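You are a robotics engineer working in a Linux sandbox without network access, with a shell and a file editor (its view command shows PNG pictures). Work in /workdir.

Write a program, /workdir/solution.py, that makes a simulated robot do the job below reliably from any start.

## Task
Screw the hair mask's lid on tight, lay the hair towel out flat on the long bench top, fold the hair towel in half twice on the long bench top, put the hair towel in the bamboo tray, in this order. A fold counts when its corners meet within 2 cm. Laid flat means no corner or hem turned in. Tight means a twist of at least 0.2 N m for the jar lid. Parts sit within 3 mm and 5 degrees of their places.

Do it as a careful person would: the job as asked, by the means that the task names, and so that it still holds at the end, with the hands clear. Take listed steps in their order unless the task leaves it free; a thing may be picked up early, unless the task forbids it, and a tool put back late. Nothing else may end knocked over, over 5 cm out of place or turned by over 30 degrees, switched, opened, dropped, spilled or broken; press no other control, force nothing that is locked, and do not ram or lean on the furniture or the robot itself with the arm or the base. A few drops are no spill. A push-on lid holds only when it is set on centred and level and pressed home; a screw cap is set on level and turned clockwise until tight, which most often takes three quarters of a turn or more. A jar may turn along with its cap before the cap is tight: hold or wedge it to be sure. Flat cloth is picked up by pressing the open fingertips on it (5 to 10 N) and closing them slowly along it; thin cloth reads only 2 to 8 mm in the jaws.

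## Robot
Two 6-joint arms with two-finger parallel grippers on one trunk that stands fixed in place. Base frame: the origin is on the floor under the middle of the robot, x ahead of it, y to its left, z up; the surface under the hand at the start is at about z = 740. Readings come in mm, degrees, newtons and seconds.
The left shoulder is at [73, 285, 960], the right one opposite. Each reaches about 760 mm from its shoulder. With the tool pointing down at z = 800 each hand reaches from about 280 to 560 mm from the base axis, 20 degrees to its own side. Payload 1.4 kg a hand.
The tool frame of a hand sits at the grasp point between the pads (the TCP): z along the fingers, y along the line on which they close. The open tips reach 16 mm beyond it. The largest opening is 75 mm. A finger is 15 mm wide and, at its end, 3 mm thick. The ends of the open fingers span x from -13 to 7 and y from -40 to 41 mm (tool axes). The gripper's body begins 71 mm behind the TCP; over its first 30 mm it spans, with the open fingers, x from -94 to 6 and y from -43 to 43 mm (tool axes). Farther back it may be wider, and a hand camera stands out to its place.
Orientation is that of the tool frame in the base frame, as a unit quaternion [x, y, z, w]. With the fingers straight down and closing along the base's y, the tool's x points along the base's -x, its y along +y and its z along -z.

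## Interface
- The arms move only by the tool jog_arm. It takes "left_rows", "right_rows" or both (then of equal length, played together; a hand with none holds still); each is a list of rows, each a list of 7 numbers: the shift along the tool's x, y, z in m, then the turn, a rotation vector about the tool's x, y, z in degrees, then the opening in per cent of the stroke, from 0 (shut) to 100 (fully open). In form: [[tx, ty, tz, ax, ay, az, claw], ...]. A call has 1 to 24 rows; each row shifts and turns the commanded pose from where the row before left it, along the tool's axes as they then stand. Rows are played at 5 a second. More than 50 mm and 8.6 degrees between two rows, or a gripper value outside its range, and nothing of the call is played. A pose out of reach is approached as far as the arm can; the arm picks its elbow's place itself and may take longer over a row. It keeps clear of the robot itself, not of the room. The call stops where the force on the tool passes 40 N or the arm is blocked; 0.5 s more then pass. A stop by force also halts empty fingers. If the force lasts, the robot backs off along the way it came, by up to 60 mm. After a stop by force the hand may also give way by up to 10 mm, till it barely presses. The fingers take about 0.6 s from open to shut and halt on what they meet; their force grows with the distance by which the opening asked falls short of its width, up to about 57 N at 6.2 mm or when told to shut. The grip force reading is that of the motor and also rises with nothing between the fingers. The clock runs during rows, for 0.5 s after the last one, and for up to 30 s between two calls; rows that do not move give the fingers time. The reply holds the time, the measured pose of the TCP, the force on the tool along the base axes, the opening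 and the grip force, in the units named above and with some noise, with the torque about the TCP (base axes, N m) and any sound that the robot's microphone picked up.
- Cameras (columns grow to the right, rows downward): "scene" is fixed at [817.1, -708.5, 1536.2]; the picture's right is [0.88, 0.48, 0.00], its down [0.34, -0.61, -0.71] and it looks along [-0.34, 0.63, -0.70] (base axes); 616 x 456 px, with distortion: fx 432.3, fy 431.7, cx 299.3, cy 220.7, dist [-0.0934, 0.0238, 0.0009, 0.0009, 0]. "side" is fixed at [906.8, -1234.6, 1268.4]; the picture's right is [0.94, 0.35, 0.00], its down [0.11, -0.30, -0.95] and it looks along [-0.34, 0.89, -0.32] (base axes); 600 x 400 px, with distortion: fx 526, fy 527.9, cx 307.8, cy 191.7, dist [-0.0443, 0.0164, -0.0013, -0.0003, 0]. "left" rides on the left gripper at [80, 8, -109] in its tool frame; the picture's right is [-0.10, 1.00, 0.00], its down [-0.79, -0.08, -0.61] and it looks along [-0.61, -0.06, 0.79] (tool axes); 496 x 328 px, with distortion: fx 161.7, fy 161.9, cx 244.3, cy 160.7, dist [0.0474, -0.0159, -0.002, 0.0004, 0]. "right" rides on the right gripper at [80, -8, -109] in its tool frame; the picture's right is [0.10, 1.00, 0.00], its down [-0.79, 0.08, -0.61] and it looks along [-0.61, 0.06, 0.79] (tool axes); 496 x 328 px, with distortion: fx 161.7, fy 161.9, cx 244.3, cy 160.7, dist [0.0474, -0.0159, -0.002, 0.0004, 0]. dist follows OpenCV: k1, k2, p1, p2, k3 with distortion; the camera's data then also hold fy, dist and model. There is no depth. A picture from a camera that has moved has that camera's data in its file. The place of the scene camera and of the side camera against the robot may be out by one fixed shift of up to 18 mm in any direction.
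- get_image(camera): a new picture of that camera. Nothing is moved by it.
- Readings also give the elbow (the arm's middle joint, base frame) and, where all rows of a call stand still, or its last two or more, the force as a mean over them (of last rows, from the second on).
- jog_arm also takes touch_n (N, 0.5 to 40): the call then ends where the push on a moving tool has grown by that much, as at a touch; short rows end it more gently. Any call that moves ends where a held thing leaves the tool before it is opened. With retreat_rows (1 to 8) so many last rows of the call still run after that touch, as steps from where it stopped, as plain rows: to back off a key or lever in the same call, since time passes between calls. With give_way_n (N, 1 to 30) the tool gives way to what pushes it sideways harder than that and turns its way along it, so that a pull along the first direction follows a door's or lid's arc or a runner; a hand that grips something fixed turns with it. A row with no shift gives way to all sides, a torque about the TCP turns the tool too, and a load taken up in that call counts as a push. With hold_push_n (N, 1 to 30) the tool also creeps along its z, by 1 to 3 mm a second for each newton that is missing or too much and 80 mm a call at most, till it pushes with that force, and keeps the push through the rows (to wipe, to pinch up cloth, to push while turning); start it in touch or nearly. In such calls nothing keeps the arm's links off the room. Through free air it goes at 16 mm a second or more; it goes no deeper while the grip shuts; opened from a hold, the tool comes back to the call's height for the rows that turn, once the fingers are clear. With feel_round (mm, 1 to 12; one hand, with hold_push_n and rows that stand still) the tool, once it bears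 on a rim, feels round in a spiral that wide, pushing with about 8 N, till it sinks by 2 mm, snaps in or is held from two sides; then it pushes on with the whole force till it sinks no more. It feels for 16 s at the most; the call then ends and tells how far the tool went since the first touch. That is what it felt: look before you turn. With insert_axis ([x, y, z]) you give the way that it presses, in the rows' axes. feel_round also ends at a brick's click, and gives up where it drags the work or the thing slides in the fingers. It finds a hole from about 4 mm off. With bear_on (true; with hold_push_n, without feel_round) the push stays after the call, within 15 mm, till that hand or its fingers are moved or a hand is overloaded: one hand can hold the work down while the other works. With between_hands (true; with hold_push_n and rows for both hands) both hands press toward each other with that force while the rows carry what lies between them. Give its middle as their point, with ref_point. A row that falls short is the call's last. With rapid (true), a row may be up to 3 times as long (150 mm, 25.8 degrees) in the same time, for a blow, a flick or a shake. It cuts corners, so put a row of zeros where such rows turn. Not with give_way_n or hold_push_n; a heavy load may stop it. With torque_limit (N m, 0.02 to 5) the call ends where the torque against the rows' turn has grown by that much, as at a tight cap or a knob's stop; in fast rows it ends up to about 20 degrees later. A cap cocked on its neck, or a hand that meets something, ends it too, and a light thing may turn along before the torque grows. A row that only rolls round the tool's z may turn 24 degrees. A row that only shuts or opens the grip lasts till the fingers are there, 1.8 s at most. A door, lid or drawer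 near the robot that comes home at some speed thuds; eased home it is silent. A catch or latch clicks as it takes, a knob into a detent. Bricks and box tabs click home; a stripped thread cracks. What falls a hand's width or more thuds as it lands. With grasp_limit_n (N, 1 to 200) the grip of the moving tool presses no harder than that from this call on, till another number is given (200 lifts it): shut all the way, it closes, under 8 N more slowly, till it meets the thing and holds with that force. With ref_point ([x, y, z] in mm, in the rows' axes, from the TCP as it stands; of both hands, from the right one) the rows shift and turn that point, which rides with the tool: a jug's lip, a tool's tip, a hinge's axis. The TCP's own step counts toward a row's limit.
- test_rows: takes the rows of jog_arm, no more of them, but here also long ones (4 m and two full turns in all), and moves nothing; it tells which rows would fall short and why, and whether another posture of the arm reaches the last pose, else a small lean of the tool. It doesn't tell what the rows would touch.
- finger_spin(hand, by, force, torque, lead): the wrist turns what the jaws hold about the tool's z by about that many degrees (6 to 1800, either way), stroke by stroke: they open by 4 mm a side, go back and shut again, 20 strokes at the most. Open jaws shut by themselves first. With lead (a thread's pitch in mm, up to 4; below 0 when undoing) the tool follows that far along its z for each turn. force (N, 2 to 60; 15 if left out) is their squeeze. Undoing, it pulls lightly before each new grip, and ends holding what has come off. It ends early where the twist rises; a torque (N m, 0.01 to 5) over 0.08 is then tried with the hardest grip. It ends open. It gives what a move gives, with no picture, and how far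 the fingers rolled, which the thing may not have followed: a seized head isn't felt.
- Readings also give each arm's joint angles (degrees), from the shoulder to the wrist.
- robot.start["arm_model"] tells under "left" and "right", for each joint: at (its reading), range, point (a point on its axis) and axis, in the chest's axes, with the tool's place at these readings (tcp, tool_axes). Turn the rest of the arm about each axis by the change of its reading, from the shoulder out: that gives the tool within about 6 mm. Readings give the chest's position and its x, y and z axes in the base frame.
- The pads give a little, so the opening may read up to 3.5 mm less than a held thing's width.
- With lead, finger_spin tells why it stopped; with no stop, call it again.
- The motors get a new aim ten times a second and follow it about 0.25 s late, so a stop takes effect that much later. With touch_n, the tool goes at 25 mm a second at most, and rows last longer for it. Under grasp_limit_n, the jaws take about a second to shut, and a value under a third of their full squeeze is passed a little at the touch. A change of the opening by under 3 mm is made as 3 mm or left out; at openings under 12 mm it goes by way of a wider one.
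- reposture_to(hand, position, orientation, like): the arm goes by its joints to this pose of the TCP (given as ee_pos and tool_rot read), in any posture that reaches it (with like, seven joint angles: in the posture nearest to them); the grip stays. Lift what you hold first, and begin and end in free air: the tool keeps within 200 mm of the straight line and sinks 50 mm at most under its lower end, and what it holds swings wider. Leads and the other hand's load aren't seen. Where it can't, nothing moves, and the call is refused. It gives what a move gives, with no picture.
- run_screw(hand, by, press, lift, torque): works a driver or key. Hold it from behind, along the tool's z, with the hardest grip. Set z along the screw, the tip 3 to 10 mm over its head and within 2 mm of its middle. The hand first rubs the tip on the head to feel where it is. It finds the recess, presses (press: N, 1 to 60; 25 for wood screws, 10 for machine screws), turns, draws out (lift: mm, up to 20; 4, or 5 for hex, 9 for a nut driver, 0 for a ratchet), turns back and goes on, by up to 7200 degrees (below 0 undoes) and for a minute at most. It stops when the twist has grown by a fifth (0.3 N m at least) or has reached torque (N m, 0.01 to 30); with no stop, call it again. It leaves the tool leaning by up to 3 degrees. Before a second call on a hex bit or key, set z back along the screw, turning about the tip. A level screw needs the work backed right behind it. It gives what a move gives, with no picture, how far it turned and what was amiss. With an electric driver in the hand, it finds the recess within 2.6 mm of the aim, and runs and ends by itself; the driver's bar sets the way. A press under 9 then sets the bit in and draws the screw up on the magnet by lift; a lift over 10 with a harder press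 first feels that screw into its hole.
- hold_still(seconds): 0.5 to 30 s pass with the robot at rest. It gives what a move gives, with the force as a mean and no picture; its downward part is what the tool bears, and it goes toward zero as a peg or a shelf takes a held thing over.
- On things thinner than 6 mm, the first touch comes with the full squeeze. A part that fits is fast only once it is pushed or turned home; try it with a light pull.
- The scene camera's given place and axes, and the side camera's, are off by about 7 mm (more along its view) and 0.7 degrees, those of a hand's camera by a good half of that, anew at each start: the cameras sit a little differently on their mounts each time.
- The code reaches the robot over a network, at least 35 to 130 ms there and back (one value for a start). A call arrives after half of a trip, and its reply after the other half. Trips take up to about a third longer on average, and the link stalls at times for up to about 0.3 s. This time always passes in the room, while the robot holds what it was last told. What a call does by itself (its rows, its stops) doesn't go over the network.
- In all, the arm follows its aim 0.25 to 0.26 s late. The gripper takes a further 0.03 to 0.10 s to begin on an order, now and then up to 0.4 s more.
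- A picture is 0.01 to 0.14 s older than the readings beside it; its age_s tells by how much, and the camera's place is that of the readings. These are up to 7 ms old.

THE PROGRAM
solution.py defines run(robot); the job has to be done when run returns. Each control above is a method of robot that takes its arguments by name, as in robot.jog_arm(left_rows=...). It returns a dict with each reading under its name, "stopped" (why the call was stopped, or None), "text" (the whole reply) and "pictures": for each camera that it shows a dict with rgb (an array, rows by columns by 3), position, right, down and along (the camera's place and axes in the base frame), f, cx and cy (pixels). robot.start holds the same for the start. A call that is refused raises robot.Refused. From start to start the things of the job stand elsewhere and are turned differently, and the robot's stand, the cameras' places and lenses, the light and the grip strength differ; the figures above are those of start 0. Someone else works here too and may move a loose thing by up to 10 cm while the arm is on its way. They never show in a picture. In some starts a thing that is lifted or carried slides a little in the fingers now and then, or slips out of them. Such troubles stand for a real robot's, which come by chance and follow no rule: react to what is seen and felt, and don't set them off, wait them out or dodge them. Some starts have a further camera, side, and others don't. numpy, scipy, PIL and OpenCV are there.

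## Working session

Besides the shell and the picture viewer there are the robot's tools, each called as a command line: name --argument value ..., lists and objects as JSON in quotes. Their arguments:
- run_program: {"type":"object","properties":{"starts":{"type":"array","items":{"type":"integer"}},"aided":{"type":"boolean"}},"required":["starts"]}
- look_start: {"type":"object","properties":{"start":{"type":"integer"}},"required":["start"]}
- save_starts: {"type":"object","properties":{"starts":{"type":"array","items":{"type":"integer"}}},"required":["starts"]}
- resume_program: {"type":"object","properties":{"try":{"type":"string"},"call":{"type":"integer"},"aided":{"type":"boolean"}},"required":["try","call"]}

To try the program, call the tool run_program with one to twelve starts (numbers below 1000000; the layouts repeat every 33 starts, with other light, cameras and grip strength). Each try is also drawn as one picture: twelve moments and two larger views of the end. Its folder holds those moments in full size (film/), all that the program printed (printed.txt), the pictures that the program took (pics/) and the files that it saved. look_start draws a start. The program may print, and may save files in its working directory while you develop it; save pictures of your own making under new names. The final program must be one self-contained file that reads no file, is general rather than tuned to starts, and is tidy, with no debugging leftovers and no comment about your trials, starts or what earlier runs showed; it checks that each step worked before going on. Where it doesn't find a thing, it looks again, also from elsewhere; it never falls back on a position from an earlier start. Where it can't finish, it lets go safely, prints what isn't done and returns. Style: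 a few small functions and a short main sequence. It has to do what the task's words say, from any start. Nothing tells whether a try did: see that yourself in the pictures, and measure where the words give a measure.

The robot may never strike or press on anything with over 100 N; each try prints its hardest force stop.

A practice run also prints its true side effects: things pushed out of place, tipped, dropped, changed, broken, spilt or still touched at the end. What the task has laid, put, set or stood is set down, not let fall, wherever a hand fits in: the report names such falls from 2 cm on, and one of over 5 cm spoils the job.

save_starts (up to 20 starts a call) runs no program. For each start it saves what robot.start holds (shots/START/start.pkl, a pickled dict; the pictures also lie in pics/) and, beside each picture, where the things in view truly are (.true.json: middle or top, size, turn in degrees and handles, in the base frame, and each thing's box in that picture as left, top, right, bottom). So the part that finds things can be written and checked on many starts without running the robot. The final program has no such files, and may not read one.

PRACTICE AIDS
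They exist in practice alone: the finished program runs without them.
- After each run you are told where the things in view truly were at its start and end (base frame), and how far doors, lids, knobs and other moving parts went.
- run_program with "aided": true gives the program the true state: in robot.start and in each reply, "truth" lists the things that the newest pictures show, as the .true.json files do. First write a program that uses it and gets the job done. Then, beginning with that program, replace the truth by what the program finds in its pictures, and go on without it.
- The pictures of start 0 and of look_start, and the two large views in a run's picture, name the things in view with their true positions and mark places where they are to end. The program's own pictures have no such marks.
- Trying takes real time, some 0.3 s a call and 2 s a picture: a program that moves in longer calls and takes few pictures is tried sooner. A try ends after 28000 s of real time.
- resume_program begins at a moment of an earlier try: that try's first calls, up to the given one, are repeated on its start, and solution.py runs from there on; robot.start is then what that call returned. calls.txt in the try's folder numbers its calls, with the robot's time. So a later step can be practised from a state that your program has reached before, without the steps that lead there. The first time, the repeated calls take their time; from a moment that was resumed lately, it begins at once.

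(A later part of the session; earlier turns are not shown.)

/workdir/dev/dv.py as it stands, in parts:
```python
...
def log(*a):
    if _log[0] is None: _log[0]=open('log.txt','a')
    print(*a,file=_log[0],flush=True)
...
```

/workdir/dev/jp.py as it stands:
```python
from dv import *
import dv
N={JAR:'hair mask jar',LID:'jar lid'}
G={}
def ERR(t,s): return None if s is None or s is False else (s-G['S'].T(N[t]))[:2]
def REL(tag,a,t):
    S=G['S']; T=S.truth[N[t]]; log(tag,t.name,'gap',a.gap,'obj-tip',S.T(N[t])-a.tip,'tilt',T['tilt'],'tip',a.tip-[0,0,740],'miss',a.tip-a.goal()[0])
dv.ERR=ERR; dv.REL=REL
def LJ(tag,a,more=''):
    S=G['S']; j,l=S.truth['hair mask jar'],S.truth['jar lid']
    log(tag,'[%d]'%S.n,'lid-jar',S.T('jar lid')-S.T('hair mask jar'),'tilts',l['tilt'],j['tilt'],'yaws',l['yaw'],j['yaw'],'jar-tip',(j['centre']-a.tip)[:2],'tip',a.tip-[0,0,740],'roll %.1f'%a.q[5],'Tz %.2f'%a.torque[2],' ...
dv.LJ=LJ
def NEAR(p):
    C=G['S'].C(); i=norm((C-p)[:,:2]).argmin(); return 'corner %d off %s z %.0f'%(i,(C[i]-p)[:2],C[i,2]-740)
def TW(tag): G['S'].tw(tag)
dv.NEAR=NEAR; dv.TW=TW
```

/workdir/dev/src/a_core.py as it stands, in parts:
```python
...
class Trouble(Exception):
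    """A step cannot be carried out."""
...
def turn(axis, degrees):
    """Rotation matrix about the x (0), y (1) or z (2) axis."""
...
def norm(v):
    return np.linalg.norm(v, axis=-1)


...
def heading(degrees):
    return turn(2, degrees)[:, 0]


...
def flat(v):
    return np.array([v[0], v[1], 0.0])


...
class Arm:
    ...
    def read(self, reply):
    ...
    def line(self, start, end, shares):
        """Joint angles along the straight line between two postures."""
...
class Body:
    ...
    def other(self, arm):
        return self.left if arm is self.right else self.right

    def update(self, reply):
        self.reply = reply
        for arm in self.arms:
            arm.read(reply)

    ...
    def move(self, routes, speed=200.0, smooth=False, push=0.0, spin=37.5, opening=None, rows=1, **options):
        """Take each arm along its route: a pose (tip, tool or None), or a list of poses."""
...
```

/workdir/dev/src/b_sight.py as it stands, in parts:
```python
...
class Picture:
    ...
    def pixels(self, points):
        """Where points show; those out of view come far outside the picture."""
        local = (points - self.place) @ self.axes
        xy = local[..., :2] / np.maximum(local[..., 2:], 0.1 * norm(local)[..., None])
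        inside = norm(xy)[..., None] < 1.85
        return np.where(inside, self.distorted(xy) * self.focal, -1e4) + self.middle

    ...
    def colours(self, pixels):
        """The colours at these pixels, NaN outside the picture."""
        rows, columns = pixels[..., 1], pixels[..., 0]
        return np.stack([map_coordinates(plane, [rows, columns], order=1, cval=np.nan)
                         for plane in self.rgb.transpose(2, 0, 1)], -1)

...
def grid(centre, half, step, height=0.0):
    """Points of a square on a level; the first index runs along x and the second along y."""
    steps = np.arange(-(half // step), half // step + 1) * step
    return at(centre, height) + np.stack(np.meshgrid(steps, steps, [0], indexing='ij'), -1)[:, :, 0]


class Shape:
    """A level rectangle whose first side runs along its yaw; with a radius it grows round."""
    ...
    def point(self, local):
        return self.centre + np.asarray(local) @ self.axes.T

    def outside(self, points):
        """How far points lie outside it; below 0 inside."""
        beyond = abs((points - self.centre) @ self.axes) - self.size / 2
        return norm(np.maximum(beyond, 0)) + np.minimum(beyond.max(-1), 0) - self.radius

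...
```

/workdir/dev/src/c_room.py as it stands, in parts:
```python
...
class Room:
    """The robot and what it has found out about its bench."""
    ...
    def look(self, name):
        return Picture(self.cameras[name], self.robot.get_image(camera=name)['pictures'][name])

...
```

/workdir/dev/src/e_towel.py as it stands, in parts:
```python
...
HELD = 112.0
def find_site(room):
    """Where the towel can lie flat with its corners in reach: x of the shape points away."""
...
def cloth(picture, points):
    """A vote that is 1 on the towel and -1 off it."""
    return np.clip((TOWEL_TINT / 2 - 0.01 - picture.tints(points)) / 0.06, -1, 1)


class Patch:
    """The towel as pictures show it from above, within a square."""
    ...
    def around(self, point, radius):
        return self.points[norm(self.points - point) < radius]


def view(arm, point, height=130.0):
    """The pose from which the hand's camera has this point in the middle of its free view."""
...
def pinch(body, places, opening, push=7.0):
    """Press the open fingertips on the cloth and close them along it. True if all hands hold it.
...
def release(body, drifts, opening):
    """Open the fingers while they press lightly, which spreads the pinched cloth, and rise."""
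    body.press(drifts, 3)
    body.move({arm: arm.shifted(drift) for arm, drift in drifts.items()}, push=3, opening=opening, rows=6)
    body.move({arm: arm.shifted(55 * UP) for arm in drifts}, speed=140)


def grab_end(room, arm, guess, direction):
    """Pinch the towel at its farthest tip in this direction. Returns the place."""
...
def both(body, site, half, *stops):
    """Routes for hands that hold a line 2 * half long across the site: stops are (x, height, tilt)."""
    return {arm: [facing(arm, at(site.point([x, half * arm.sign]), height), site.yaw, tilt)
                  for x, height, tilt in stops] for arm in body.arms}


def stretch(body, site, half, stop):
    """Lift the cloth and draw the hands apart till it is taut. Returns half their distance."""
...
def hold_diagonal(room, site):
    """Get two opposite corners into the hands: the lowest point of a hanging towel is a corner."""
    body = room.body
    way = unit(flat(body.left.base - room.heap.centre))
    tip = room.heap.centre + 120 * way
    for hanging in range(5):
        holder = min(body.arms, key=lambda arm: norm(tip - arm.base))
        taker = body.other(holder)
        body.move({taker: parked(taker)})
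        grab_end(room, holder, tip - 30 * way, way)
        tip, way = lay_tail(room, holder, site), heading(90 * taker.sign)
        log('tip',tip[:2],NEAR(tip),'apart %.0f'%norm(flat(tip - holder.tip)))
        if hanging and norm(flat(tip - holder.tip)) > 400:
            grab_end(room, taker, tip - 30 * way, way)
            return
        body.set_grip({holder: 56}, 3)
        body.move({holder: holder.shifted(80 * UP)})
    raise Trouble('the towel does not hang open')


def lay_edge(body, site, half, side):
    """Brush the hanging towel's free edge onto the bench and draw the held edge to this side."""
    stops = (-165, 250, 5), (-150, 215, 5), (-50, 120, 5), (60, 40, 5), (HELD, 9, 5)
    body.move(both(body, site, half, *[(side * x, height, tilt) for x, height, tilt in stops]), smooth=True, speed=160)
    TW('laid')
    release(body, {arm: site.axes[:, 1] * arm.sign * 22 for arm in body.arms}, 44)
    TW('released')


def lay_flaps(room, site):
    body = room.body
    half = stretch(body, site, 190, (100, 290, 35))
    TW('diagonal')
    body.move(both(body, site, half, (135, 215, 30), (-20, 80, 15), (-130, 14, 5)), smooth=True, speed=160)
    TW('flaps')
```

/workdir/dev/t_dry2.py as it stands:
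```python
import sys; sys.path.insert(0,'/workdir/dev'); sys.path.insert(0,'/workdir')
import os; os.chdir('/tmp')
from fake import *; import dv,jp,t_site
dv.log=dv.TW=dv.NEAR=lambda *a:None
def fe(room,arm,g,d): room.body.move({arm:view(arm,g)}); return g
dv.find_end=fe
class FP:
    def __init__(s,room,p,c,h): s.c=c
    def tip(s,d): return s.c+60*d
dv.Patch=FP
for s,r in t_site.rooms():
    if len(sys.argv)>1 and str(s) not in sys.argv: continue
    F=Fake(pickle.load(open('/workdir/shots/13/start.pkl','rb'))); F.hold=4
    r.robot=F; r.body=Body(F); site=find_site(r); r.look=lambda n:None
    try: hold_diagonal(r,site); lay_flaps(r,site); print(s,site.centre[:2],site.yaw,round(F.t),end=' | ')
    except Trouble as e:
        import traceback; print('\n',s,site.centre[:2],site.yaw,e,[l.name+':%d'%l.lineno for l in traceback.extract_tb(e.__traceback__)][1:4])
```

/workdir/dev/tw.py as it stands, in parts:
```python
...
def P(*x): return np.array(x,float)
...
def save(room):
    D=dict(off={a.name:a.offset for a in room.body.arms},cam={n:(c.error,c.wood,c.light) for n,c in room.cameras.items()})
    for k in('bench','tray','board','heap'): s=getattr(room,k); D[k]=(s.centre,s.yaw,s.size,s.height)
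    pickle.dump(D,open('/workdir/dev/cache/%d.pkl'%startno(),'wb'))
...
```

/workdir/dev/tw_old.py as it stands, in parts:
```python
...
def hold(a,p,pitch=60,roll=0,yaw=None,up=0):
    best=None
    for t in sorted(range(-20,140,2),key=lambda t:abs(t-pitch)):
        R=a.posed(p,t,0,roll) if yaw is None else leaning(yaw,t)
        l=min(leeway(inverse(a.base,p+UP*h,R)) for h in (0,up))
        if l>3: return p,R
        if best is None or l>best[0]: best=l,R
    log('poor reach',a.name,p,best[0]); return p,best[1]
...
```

View /tmp/a.png

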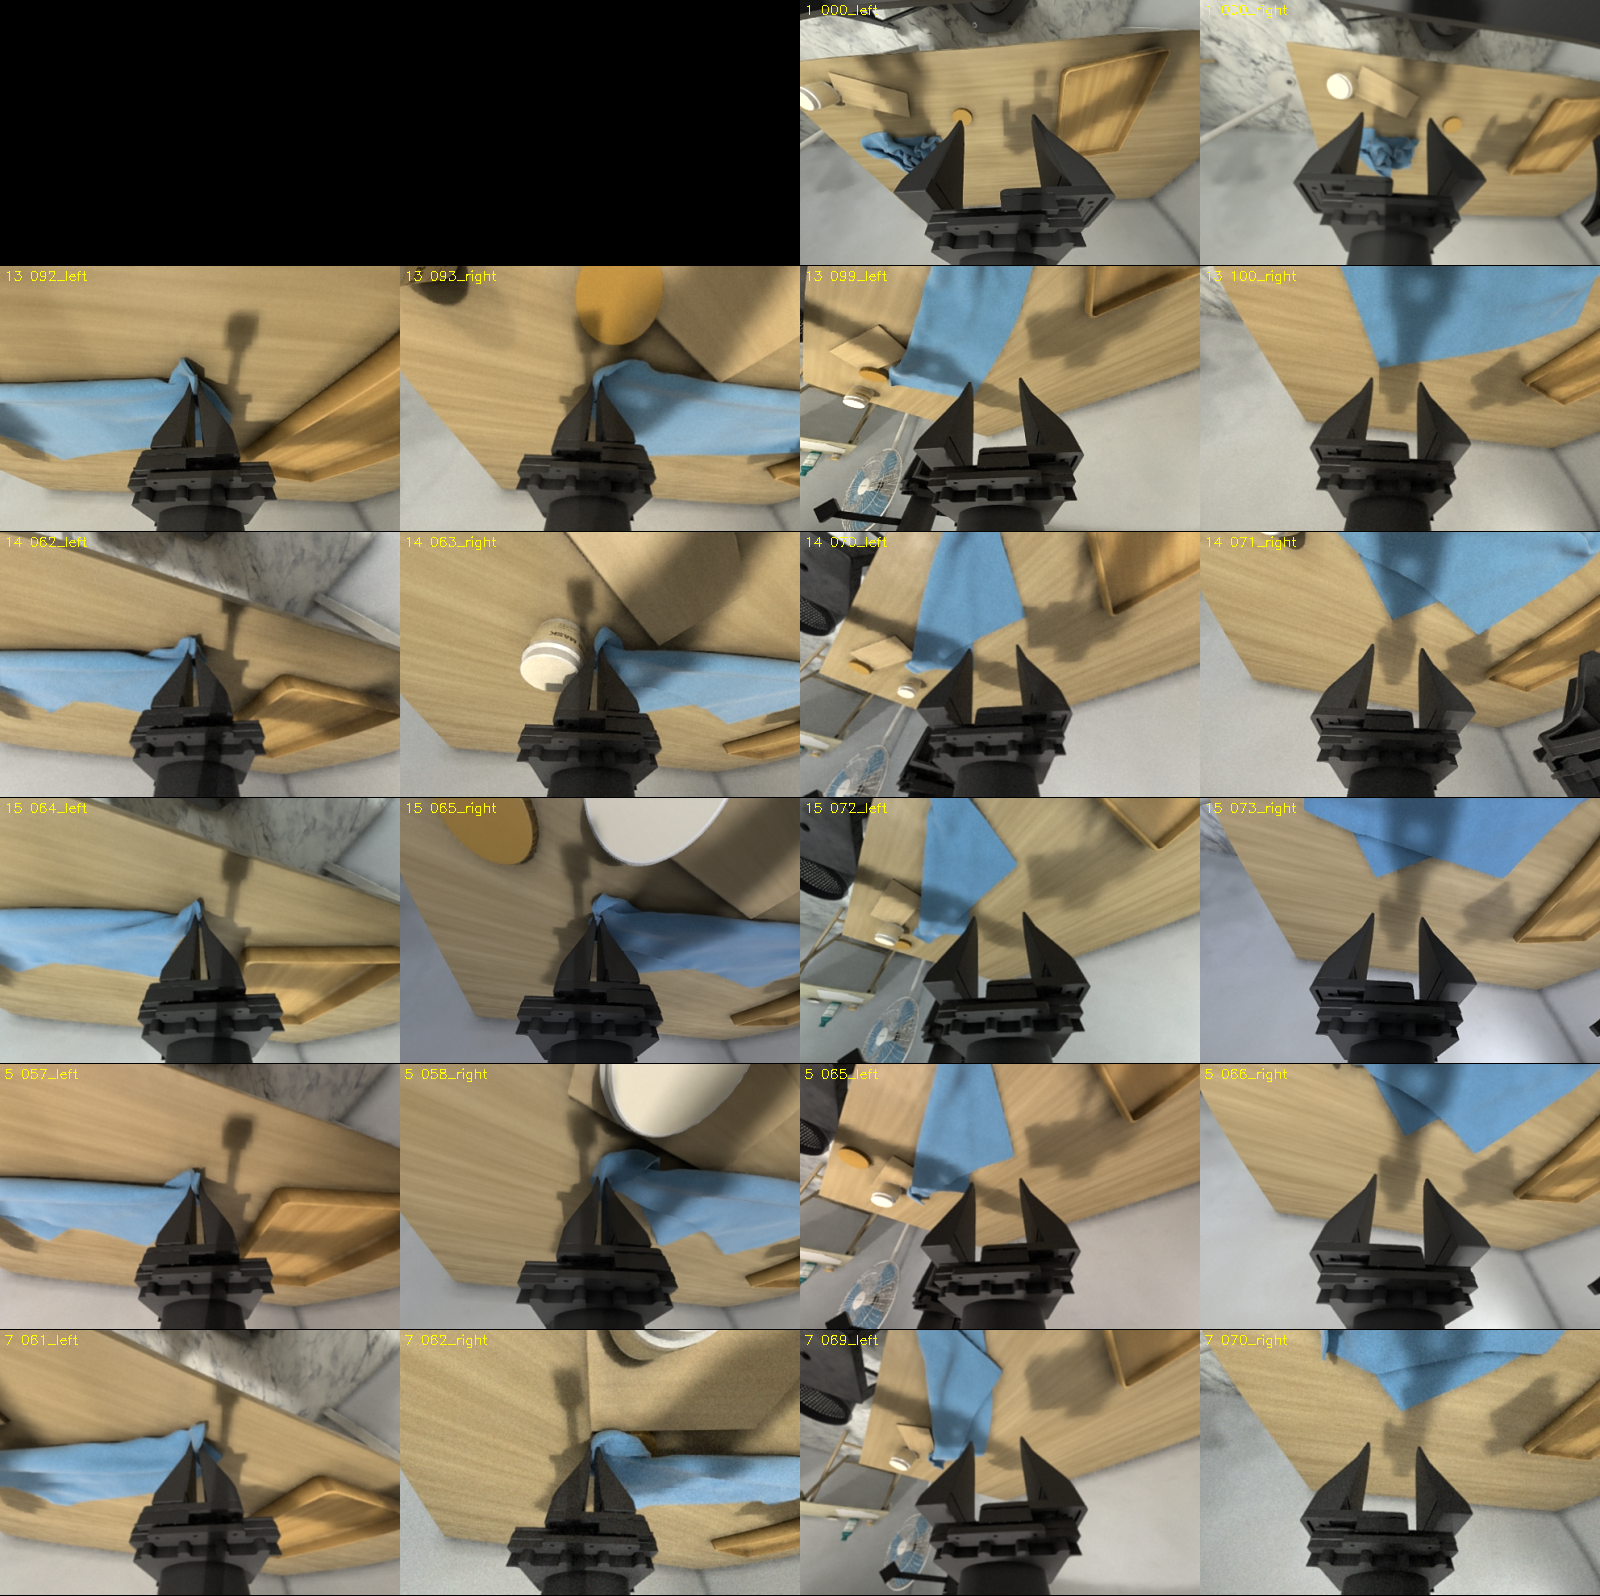

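```bash
cd /workdir; cat runs/027_start14/pics/071_right.json | head -c 600; echo; cat > dev/ld.py <<'E'
"""offline: a Room with the cached calibration, and the pictures of a run"""
import sys; sys.path.insert(0,'/workdir/dev')
from dv import *; import dv,json
from PIL import Image
dv.log=lambda *a:print(*a)
dv.TW=dv.NEAR=lambda *a:''
def room_of(start,cache=None):
    class R: pass
    r=R(); r.start=pickle.load(open('/workdir/shots/%d/start.pkl'%start,'rb')) if os.path.exists('/workdir/shots/%d'%start) else pickle.load(open('/workdir/shots/0/start.pkl','rb'))
    room=Room(r); D=pickle.load(open(cache or '/workdir/dev/cache/%d.pkl'%start,'rb'))
    for a in room.body.arms: a.offset=D['off'][a.name]
    for n,c in room.cameras.items():
        if n in D['cam']: c.error,c.wood,c.light=D['cam'][n]
    for k in('bench','tray','board','heap'): setattr(room,k,Shape(*D[k]))
    room.places[JAR]=np.array([250,-560,740.])
    return room
def load(room,f):
    d=json.load(open(f[:-4]+'.json')); d['rgb']=np.array(Image.open(f).convert('RGB'))
    return Picture(room.cameras[f[:-4].split('_')[-1]],d)
def files(run,start,pat): return sorted(glob.glob('/workdir/runs/%03d_start%d/pics/*%s.png'%(run,start,pat)))
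def ortho(p,centre,half,step=1.5,h=5):
    g=grid(centre,half,step,h); return np.nan_to_num(p.colours(p.pixels(g)))[::-1,::-1]
def sheet(ims,k,f='/tmp/a.png'):
    ims=[np.clip(i,0,255).astype(np.uint8) for i in ims]; ims=[np.dstack([i]*3) if i.ndim==2 else i for i in ims]
    while len(ims)%k: ims.append(ims[0]*0)
    Image.fromarray(np.vstack([np.hstack(ims[i:i+k]) for i in range(0,len(ims),k)])).save(f)
E
cat > /tmp/t.py <<'E'
from ld import *
ims=[]
for run,s,fs in [(27,s,None) for s in (14,15,5,7)]+[(26,14,['090_left','092_left'])]:
    room=room_of(s); site=find_site(room)
    F=[files(run,s,c)[-1] for c in ('left','right')] if not fs else [files(run,s,c)[0] for c in fs]
    for f in F:
        o=ortho(load(room,f),site.point([-30,0]),240,1.25); g=np.log(o.sum(-1)+10).astype(np.float32)
        ims+=[o*1.2,128+1200*(cv2.GaussianBlur(g,(0,0),1)-cv2.GaussianBlur(g,(0,0),5))]
sheet(ims,4)
E
PYTHONPATH=dev python /tmp/t.py
```

```text
{"position": [393.3, -197.9, 1051.1], "right": [-0.3908, 0.92, -0.0302], "down": [0.6257, 0.2896, 0.7244], "along": [0.6751, 0.2642, -0.6887], "f": 161.7, "cx": 244.3, "cy": 160.7, "fy": 161.9, "dist": [0.0474, -0.0159, -0.002, 0.0004, 0], "model": "radial", "age_s": 0.112}Traceback (most recent call last):
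  File "/tmp/t.py", line 1, in <module>
    from ld import *
  File "/workdir/dev/ld.py", line 3, in <module>
    from dv import *; import dv,json
    ^^^^^^^^^^^^^^^^
  File "/workdir/dev/dv.py", line 4, in <module>
    exec(compile(open(_f).read(),_f,'exec'))
    ~~~~^^^^^^^^^^^^^^^^^^^^^^^^^^^^^^^^^^^^
  File "/workdir/dev/src/a_core.py", line 8, in <module>
    import cv2
ModuleNotFoundError: No module named 'cv2'
```

View /tmp/a.png

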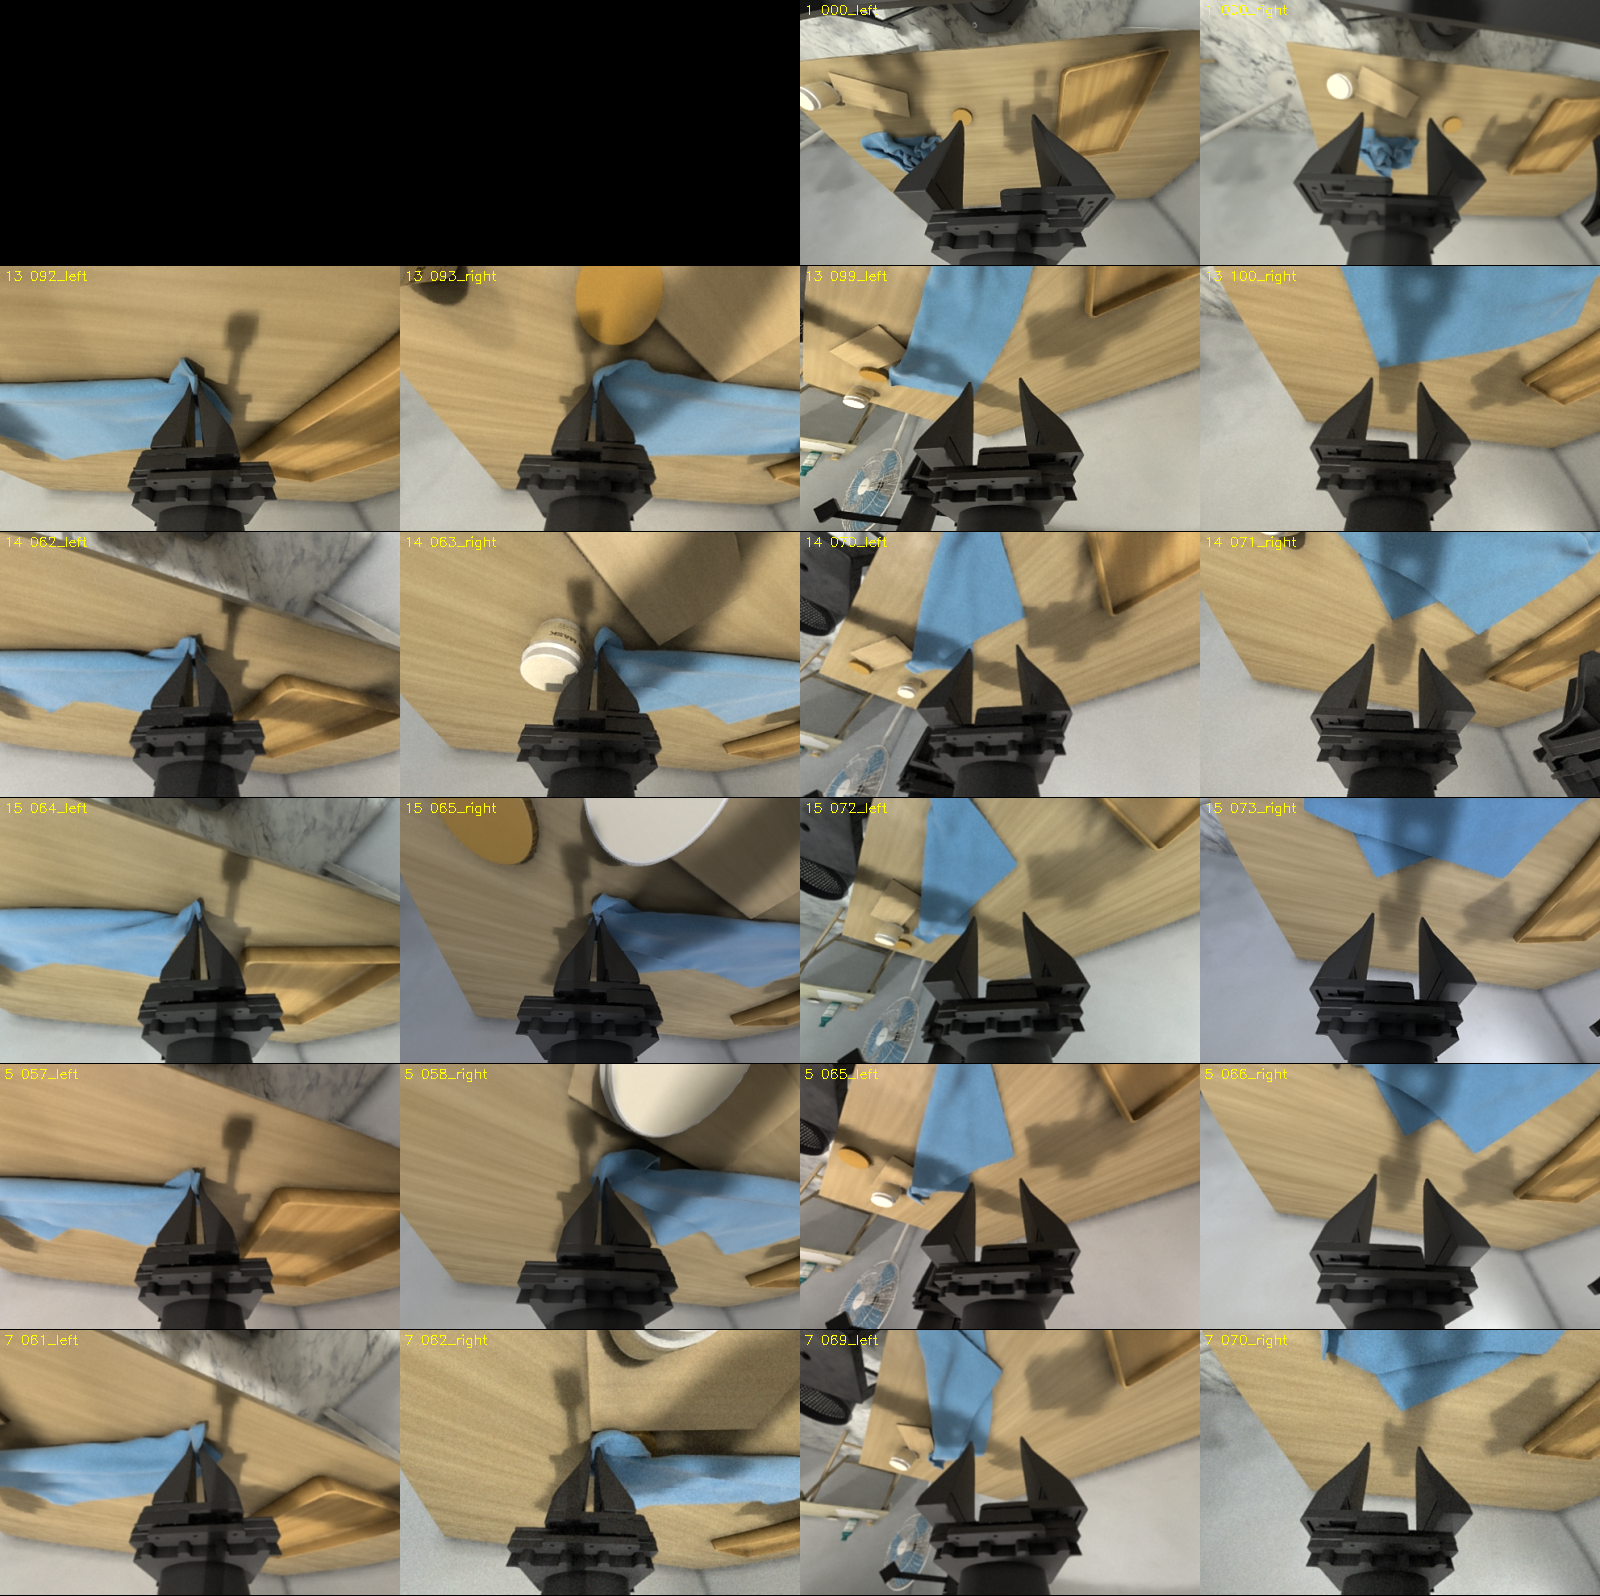

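```bash
cd /workdir; cp /tmp/t.py dev/t.py; rm /tmp/a.png; python dev/t.py
```

```text
(no output)
```

View /tmp/a.png

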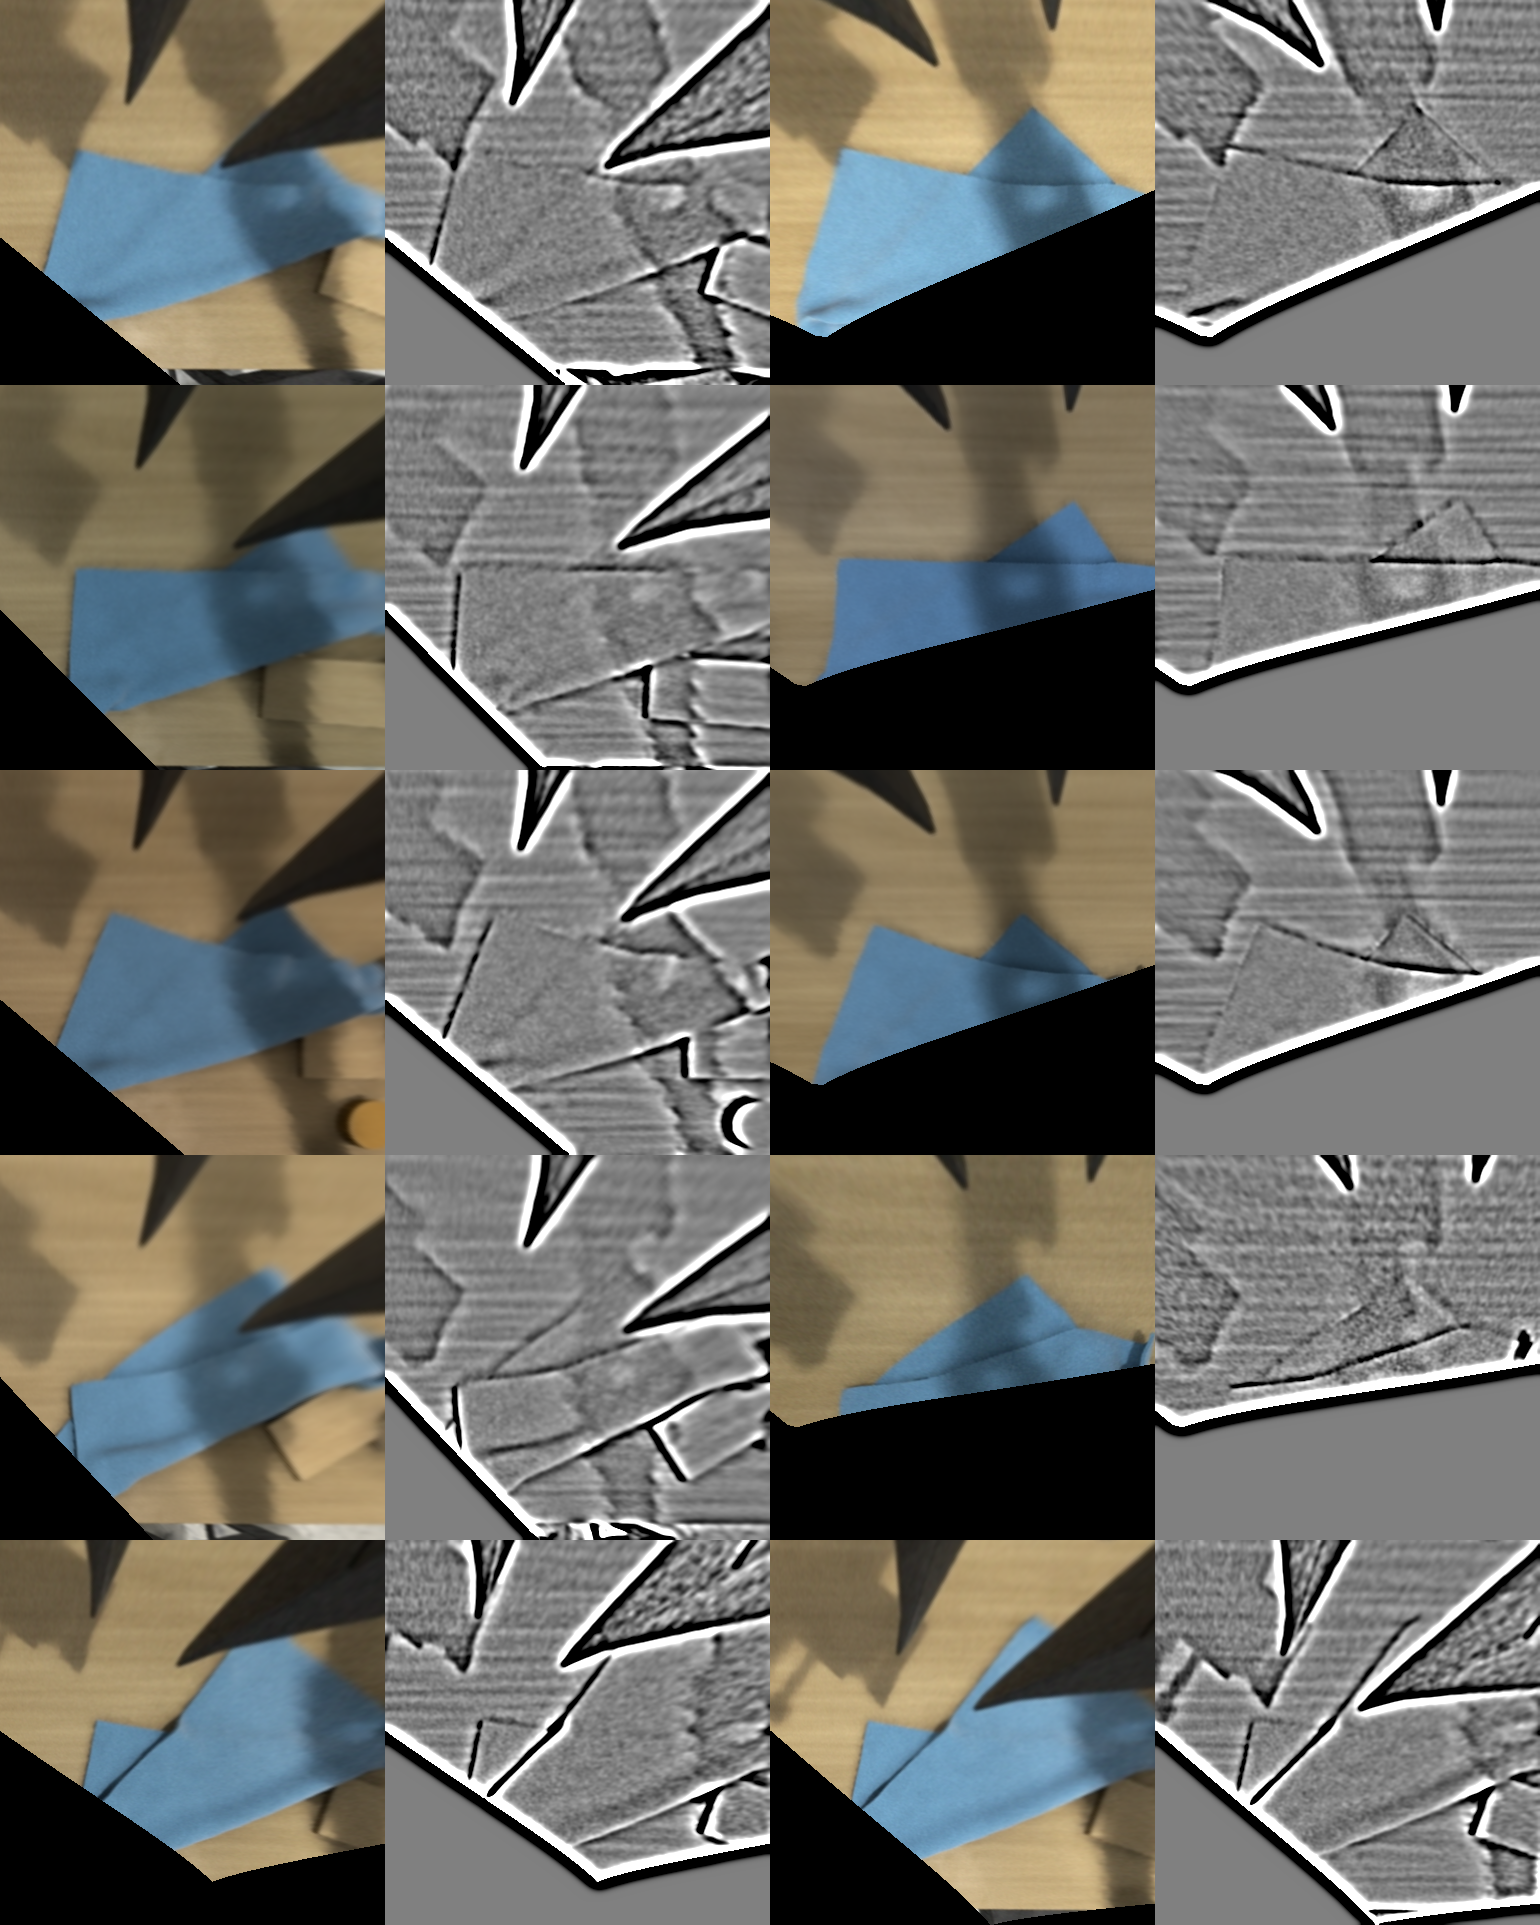

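```bash
cd /workdir; python - <<'E'
s=open('dev/src/e_towel.py').read()
s=s.replace("norm(flat(tip - holder.tip)) > 400:","norm(flat(tip - holder.tip)) > 440 - 12 * hanging:")
a=s.index('def lay_edge(')
s=s[:a]+'''def lay_flaps(body, site):
    """Stretch the diagonal and lay it down, with the two other corners trailing outward."""
    half = stretch(body, site, 190, (100, 290, 35))
    TW('diagonal')
    body.move(both(body, site, half, (135, 215, 30), (-20, 80, 15), (-120, 14, 5)), smooth=True, speed=160)
    release(body, {arm: np.zeros(3) for arm in body.arms}, 52)
    TW('flaps')


def hem_shadow(picture, centre, yaw):
    """How dark the darkest line on the cloth is that runs about this way, near this place."""
    points = grid(centre, 110, 1.5, 8)
    inside = cv2.erode((cloth(picture, points) > 0).astype(np.float32), np.ones((11, 11)))
    light = np.log(np.nan_to_num(picture.colours(picture.pixels(points)).sum(-1)) + 10).astype(np.float32)
    dark = cv2.GaussianBlur(light, (0, 0), 3) - cv2.GaussianBlur(light, (0, 0), 0.8)
    lines = [Shape([0, 0], yaw + turned, (70, 0)).outside(grid([0, 0], 36, 1.5)) < 1 for turned in range(-18, 19, 3)]
    return max(cv2.filter2D(np.minimum(dark, 0.04) * inside, -1, line / line.sum()).max() for line in lines)


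def take_top_flap(room, site):
    """Grip both ends of the long hem that lies on top. It throws a shadow on the other flap."""
    body = room.body
    middles = {arm: site.point([-35, 90 * arm.sign]) for arm in body.arms}
    body.move({arm: view(arm, middles[arm], 150) for arm in body.arms})
    shadows = {arm: hem_shadow(room.look(arm.name), middles[arm], site.yaw + 90 + 29 * arm.sign) for arm in body.arms}
    log('shadows',[(a.name,round(1000*v)) for a,v in shadows.items()])
    end = max(body.arms, key=shadows.get)
    tip = body.other(end)
    grab_end(room, end, site.point([-110, 225 * end.sign]), heading(site.yaw + 105 * end.sign))
    grab_end(room, tip, site.point([50, 120 * tip.sign]), heading(site.yaw + 35 * tip.sign))


def lay_edge(body, site, half, side):
    """Brush the hanging towel's free edge onto the bench and draw the held edge to this side."""
    stops = (-165, 250, 5), (-150, 215, 5), (-50, 120, 5), (60, 40, 5), (HELD, 9, 5)
    body.move(both(body, site, half, *[(side * x, height, tilt) for x, height, tilt in stops]), smooth=True, speed=160)
    TW('laid')
    release(body, {arm: site.axes[:, 1] * arm.sign * 22 for arm in body.arms}, 44)
    TW('released')


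def boxed(points, yaw):
    """The smallest rectangle round the points, with its yaw as near to this one as can be."""
    centre, size, turned = cv2.minAreaRect(points[:, :2].astype(np.float32))
    quarters = round((yaw - turned) / 90)
    return Shape(centre, turned + 90 * quarters, size[::-1] if quarters % 2 else size)


class Sheet:
    """The towel as it lies, seen from above each of its corners."""

    def __init__(self, room, expected, first=1):
        body, pictures = room.body, {}
        for side in first, -first:
            body.move({arm: view(arm, expected.point([side, arm.sign] * expected.size / 2 * [0.65, 0.8]), 170)
                       for arm in body.arms})
            pictures.update({(side, arm.sign): room.look(arm.name) for arm in body.arms})
        whole = Patch(room, list(pictures.values()), expected.centre, 380)
        self.box = boxed(whole.points, expected.yaw)
        missing = cv2.distanceTransform(1 - whole.mask.astype(np.uint8), cv2.DIST_L2, 5) * 2
        self.dent = missing[self.box.outside(whole.grid) < 0].max()
        self.blunt = {}
        for key, picture in pictures.items():
            corner = self.box.point(key * self.box.size / 2)
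            self.blunt[key] = square_corner(room, picture, corner, self.box.yaw, key)[1]
        log('sheet',self.box.centre[:2],'%.1f'%self.box.yaw,self.box.size,'dent %.0f'%self.dent,{k:round(v) for k,v in self.blunt.items()})


def square_corner(room, picture, guess, yaw, key):
    """Where the hems meet at the corner key = (far or near, left or right), and how much of its tip is missing."""
    patch = Patch(room, [picture], guess, 160, 4)
    if not len(patch.points):
        raise Trouble('the towel is not where it was laid')
    near = patch.around(patch.tip(turn(2, yaw)[:, :2] @ key), 100)
    box = boxed(near, yaw)
    corner = box.point(key * (box.size + 2) / 2)
    return corner, norm((near - corner)[:, :2]).min()


def take_edge(room, box, side):
    """Grip the two corners of the far (1) or near (-1) long edge. True if both hands hold."""
    body, places = room.body, {}
    insets = {arm: box.axes @ [9 * side, 27 * arm.sign] for arm in body.arms}
    corners = {arm: box.point([side, arm.sign] * box.size / 2) for arm in body.arms}
    body.move({arm: view(arm, corners[arm] - insets[arm], 110) for arm in body.arms})
    for arm in body.arms:
        corner, _ = square_corner(room, room.look(arm.name), corners[arm], box.yaw, (side, arm.sign))
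        log('corner',arm.name,corner[:2],NEAR(corner))
        places[arm] = corner - insets[arm], box.yaw, -22 * arm.sign * box.axes[:, 1]
    return pinch(body, places, 44)
'''
open('dev/src/e_towel.py','w').write(s)
E
cat > dev/t.py <<'E'
from ld import *
for run,s,fs in [(27,s,None) for s in (14,15,5,7,13)]+[(26,14,['090_left','092_left'])]:
    room=room_of(s); site=find_site(room)
    F=[files(run,s,c)[-1] for c in ('left','right')] if not fs else [files(run,s,c)[0] for c in fs]
    print(s,[[round(1000*hem_shadow(load(room,f),site.point([-35,90*k]),site.yaw+90+29*k)) for k in (1,-1)] for f in F])
E
python dev/t.py; rm dev/cache/1.pkl
```

```text
14 [[15, 37], [12, 40]]
15 [[11, 30], [13, 40]]
5 [[11, 37], [10, 40]]
7 [[16, 29], [18, 39]]
13 [[15, 25], [18, 17]]
14 [[40, 18], [40, 18]]
```

```bash
cd /workdir; python - <<'E'
s=open('dev/src/e_towel.py').read()
s=s.replace("stops = (-165, 250, 5), (-150, 215, 5), (-50, 120, 5), (60, 40, 5), (HELD, 9, 5)","stops = (-150, 285, 5), (-150, 250, 5), (-140, 215, 5), (-45, 120, 5), (60, 40, 5), (HELD, 9, 5)")
open('dev/src/e_towel.py','w').write(s)
E
cat > solution.py <<'E'
import sys; sys.path.insert(0,'/workdir/dev')
from tw import *
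@guard
def run(S,room,b):
    room.places[JAR]=P(250,-560,740); site=find_site(room); log('site',site.centre,site.yaw)
    hold_diagonal(room,site); lay_flaps(b,site); take_top_flap(room,site)
    half=stretch(b,site,160,(-130,300,10)); S.tw('edge'); lay_edge(b,site,half,1)
    sh=Sheet(room,site,1); log('SHEET',S.n)
    if take_edge(room,sh.box,-1):
        b.move(both(b,site,174,(-90,60,5),(20,190,5)),smooth=True)
        lay_edge(b,site,176,-1)
        sh=Sheet(room,site,-1); log('SHEET',S.n)
E
sed -i 's/hold_diagonal(r,site); lay_flaps(r,site);/b=r.body; lay_flaps(b,site); lay_edge(b,site,180,1); b.move(both(b,site,174,(-90,60,5),(20,190,5))); lay_edge(b,site,176,-1);/' dev/t_dry2.py; export OMP_NUM_THREADS=1 OPENBLAS_NUM_THREADS=1; time python dev/t_dry2.py 13 7 9 3 10 18 22 2 12
```

```text
2 [540. -60.] 25 42 | 3 [ 510. -230.] 25 42 | 7 [ 530. -180.] 30 42 | 9 [ 530. -210.] 15 42 | 10 [450. 320.] -10 44 | 12 [ 540. -150.] 10 42 | 13 [ 540. -140.] 10 42 | 18 [ 440. -300.] 5 43 | 22 [ 470. -250.] 15 42 | 
real	0m21.259s
user	0m21.002s
sys	0m0.244s
```

run_program --starts '[13,15,5,14]' --aided true

```text
start 13: the program ran to its end; ended at 154 s after 93 calls; force stops 0; side effects: hair towel is still touched; picture: runs/028_start13/film.png
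truly, at the start (base frame, mm): hair mask jar middle [363.0, -487.0, 768.0], turned 156.0 degrees; jar lid middle [368.0, -353.0, 753.0], turned -7.0 degrees; hair towel middle [632.0, -355.0, 760.0], its own corners [[559.0, -262.0, 743.0], [686.0, -261.0, 743.0], [757.0, -326.0, 752.0], [597.0, -461.0, 750.0]], 28% lying open; long bench top top [635.0, 135.0, 740.0], turned -90.0 degrees; towel basket top [472.0, 290.0, 745.0], turned -104.0 degrees; jar board middle [343.0, -277.0, 744.0], turned -111.0 degrees; bamboo tray middle [472.0, 290.0, 755.0], turned -104.0 degrees
truly, at the end (base frame, mm): hair mask jar middle [363.0, -487.0, 768.0], turned 156.0 degrees; jar lid middle [368.0, -353.0, 753.0], turned -7.0 degrees; hair towel middle [613.0, -140.0, 750.0], its own corners [[607.0, 106.0, 743.0], [527.0, -73.0, 751.0], [491.0, -268.0, 743.0], [715.0, -303.0, 745.0]], 46% lying open; long bench top top [635.0, 135.0, 740.0], turned -90.0 degrees; towel basket top [472.0, 290.0, 745.0], turned -104.0 degrees; jar board middle [343.0, -277.0, 744.0], turned -111.0 degrees; bamboo tray middle [472.0, 290.0, 755.0], turned -104.0 degrees

start 15: the program ran to its end; ended at 159 s after 102 calls; force stops 0; side effects: hair towel is still touched; picture: runs/028_start15/film.png
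truly, at the start (base frame, mm): hair mask jar middle [346.0, -397.0, 773.0], turned 82.0 degrees; jar lid middle [396.0, -480.0, 747.0], turned -69.0 degrees; hair towel middle [619.0, -406.0, 760.0], its own corners [[561.0, -298.0, 743.0], [685.0, -320.0, 743.0], [686.0, -334.0, 762.0], [594.0, -508.0, 743.0]], 28% lying open; long bench top top [635.0, 135.0, 740.0], turned -90.0 degrees; towel basket top [464.0, 283.0, 745.0], turned -72.0 degrees; bamboo tray middle [464.0, 283.0, 755.0], turned -72.0 degrees; jar board middle [326.0, -295.0, 744.0], turned -94.0 degrees
truly, at the end (base frame, mm): hair mask jar middle [346.0, -397.0, 773.0], turned 82.0 degrees; jar lid middle [396.0, -480.0, 747.0], turned -69.0 degrees; hair towel middle [554.0, -83.0, 746.0], its own corners [[576.0, 181.0, 762.0], [414.0, 1.0, 748.0], [665.0, -315.0, 746.0], [420.0, -223.0, 741.0]], 64% lying open; long bench top top [635.0, 135.0, 740.0], turned -90.0 degrees; towel basket top [464.0, 283.0, 745.0], turned -72.0 degrees; jar board middle [326.0, -295.0, 744.0], turned -94.0 degrees; bamboo tray middle [464.0, 283.0, 755.0], turned -72.0 degrees

start 5: the program ran to its end; ended at 251 s after 133 calls; force stops 0; side effects: none; picture: runs/028_start5/film.png
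truly, at the start (base frame, mm): hair mask jar middle [374.0, -342.0, 776.0], turned 74.0 degrees; jar lid middle [276.0, -288.0, 747.0], turned 75.0 degrees; hair towel middle [652.0, -396.0, 761.0], its own corners [[601.0, -285.0, 744.0], [724.0, -320.0, 743.0], [717.0, -341.0, 750.0], [602.0, -509.0, 743.0]], 28% lying open; long bench top top [635.0, 135.0, 740.0], turned -90.0 degrees; towel basket top [438.0, 315.0, 745.0], turned -77.0 degrees; jar board middle [371.0, -297.0, 744.0], turned -91.0 degrees; bamboo tray middle [438.0, 315.0, 755.0], turned -77.0 degrees
truly, at the end (base frame, mm): hair mask jar middle [374.0, -342.0, 776.0], turned 74.0 degrees; jar lid middle [276.0, -288.0, 747.0], turned 75.0 degrees; hair towel middle [528.0, -69.0, 743.0], its own corners [[323.0, 89.0, 743.0], [571.0, 179.0, 748.0], [723.0, -229.0, 747.0], [479.0, -319.0, 744.0]], 100% lying open; long bench top top [635.0, 135.0, 740.0], turned -90.0 degrees; towel basket top [438.0, 315.0, 745.0], turned -77.0 degrees; bamboo tray middle [438.0, 315.0, 755.0], turned -77.0 degrees; jar board middle [371.0, -297.0, 744.0], turned -91.0 degrees

start 14: the program ran to its end; ended at 279 s after 148 calls; force stops 0; side effects: none; picture: runs/028_start14/film.png
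truly, at the start (base frame, mm): hair mask jar middle [458.0, -315.0, 768.0], turned -129.0 degrees; jar lid middle [313.0, -405.0, 752.0], turned 141.0 degrees; hair towel middle [648.0, -372.0, 758.0], its own corners [[640.0, -239.0, 752.0], [741.0, -302.0, 743.0], [776.0, -395.0, 753.0], [557.0, -466.0, 743.0]], 34% lying open; long bench top top [635.0, 135.0, 740.0], turned -90.0 degrees; towel basket top [465.0, 351.0, 745.0], turned -91.0 degrees; jar board middle [337.0, -303.0, 744.0], turned -110.0 degrees
truly, at the end (base frame, mm): hair mask jar middle [464.0, -335.0, 768.0], turned -130.0 degrees; jar lid middle [313.0, -405.0, 752.0], turned 141.0 degrees; hair towel middle [499.0, -46.0, 743.0], its own corners [[536.0, 204.0, 743.0], [297.0, 107.0, 746.0], [447.0, -297.0, 743.0], [694.0, -201.0, 750.0]], 99% lying open; long bench top top [635.0, 135.0, 740.0], turned -90.0 degrees; towel basket top [465.0, 351.0, 745.0], turned -91.0 degrees; bamboo tray middle [465.0, 351.0, 755.0], turned -91.0 degrees; jar board middle [336.0, -303.0, 744.0], turned -110.0 degrees
```

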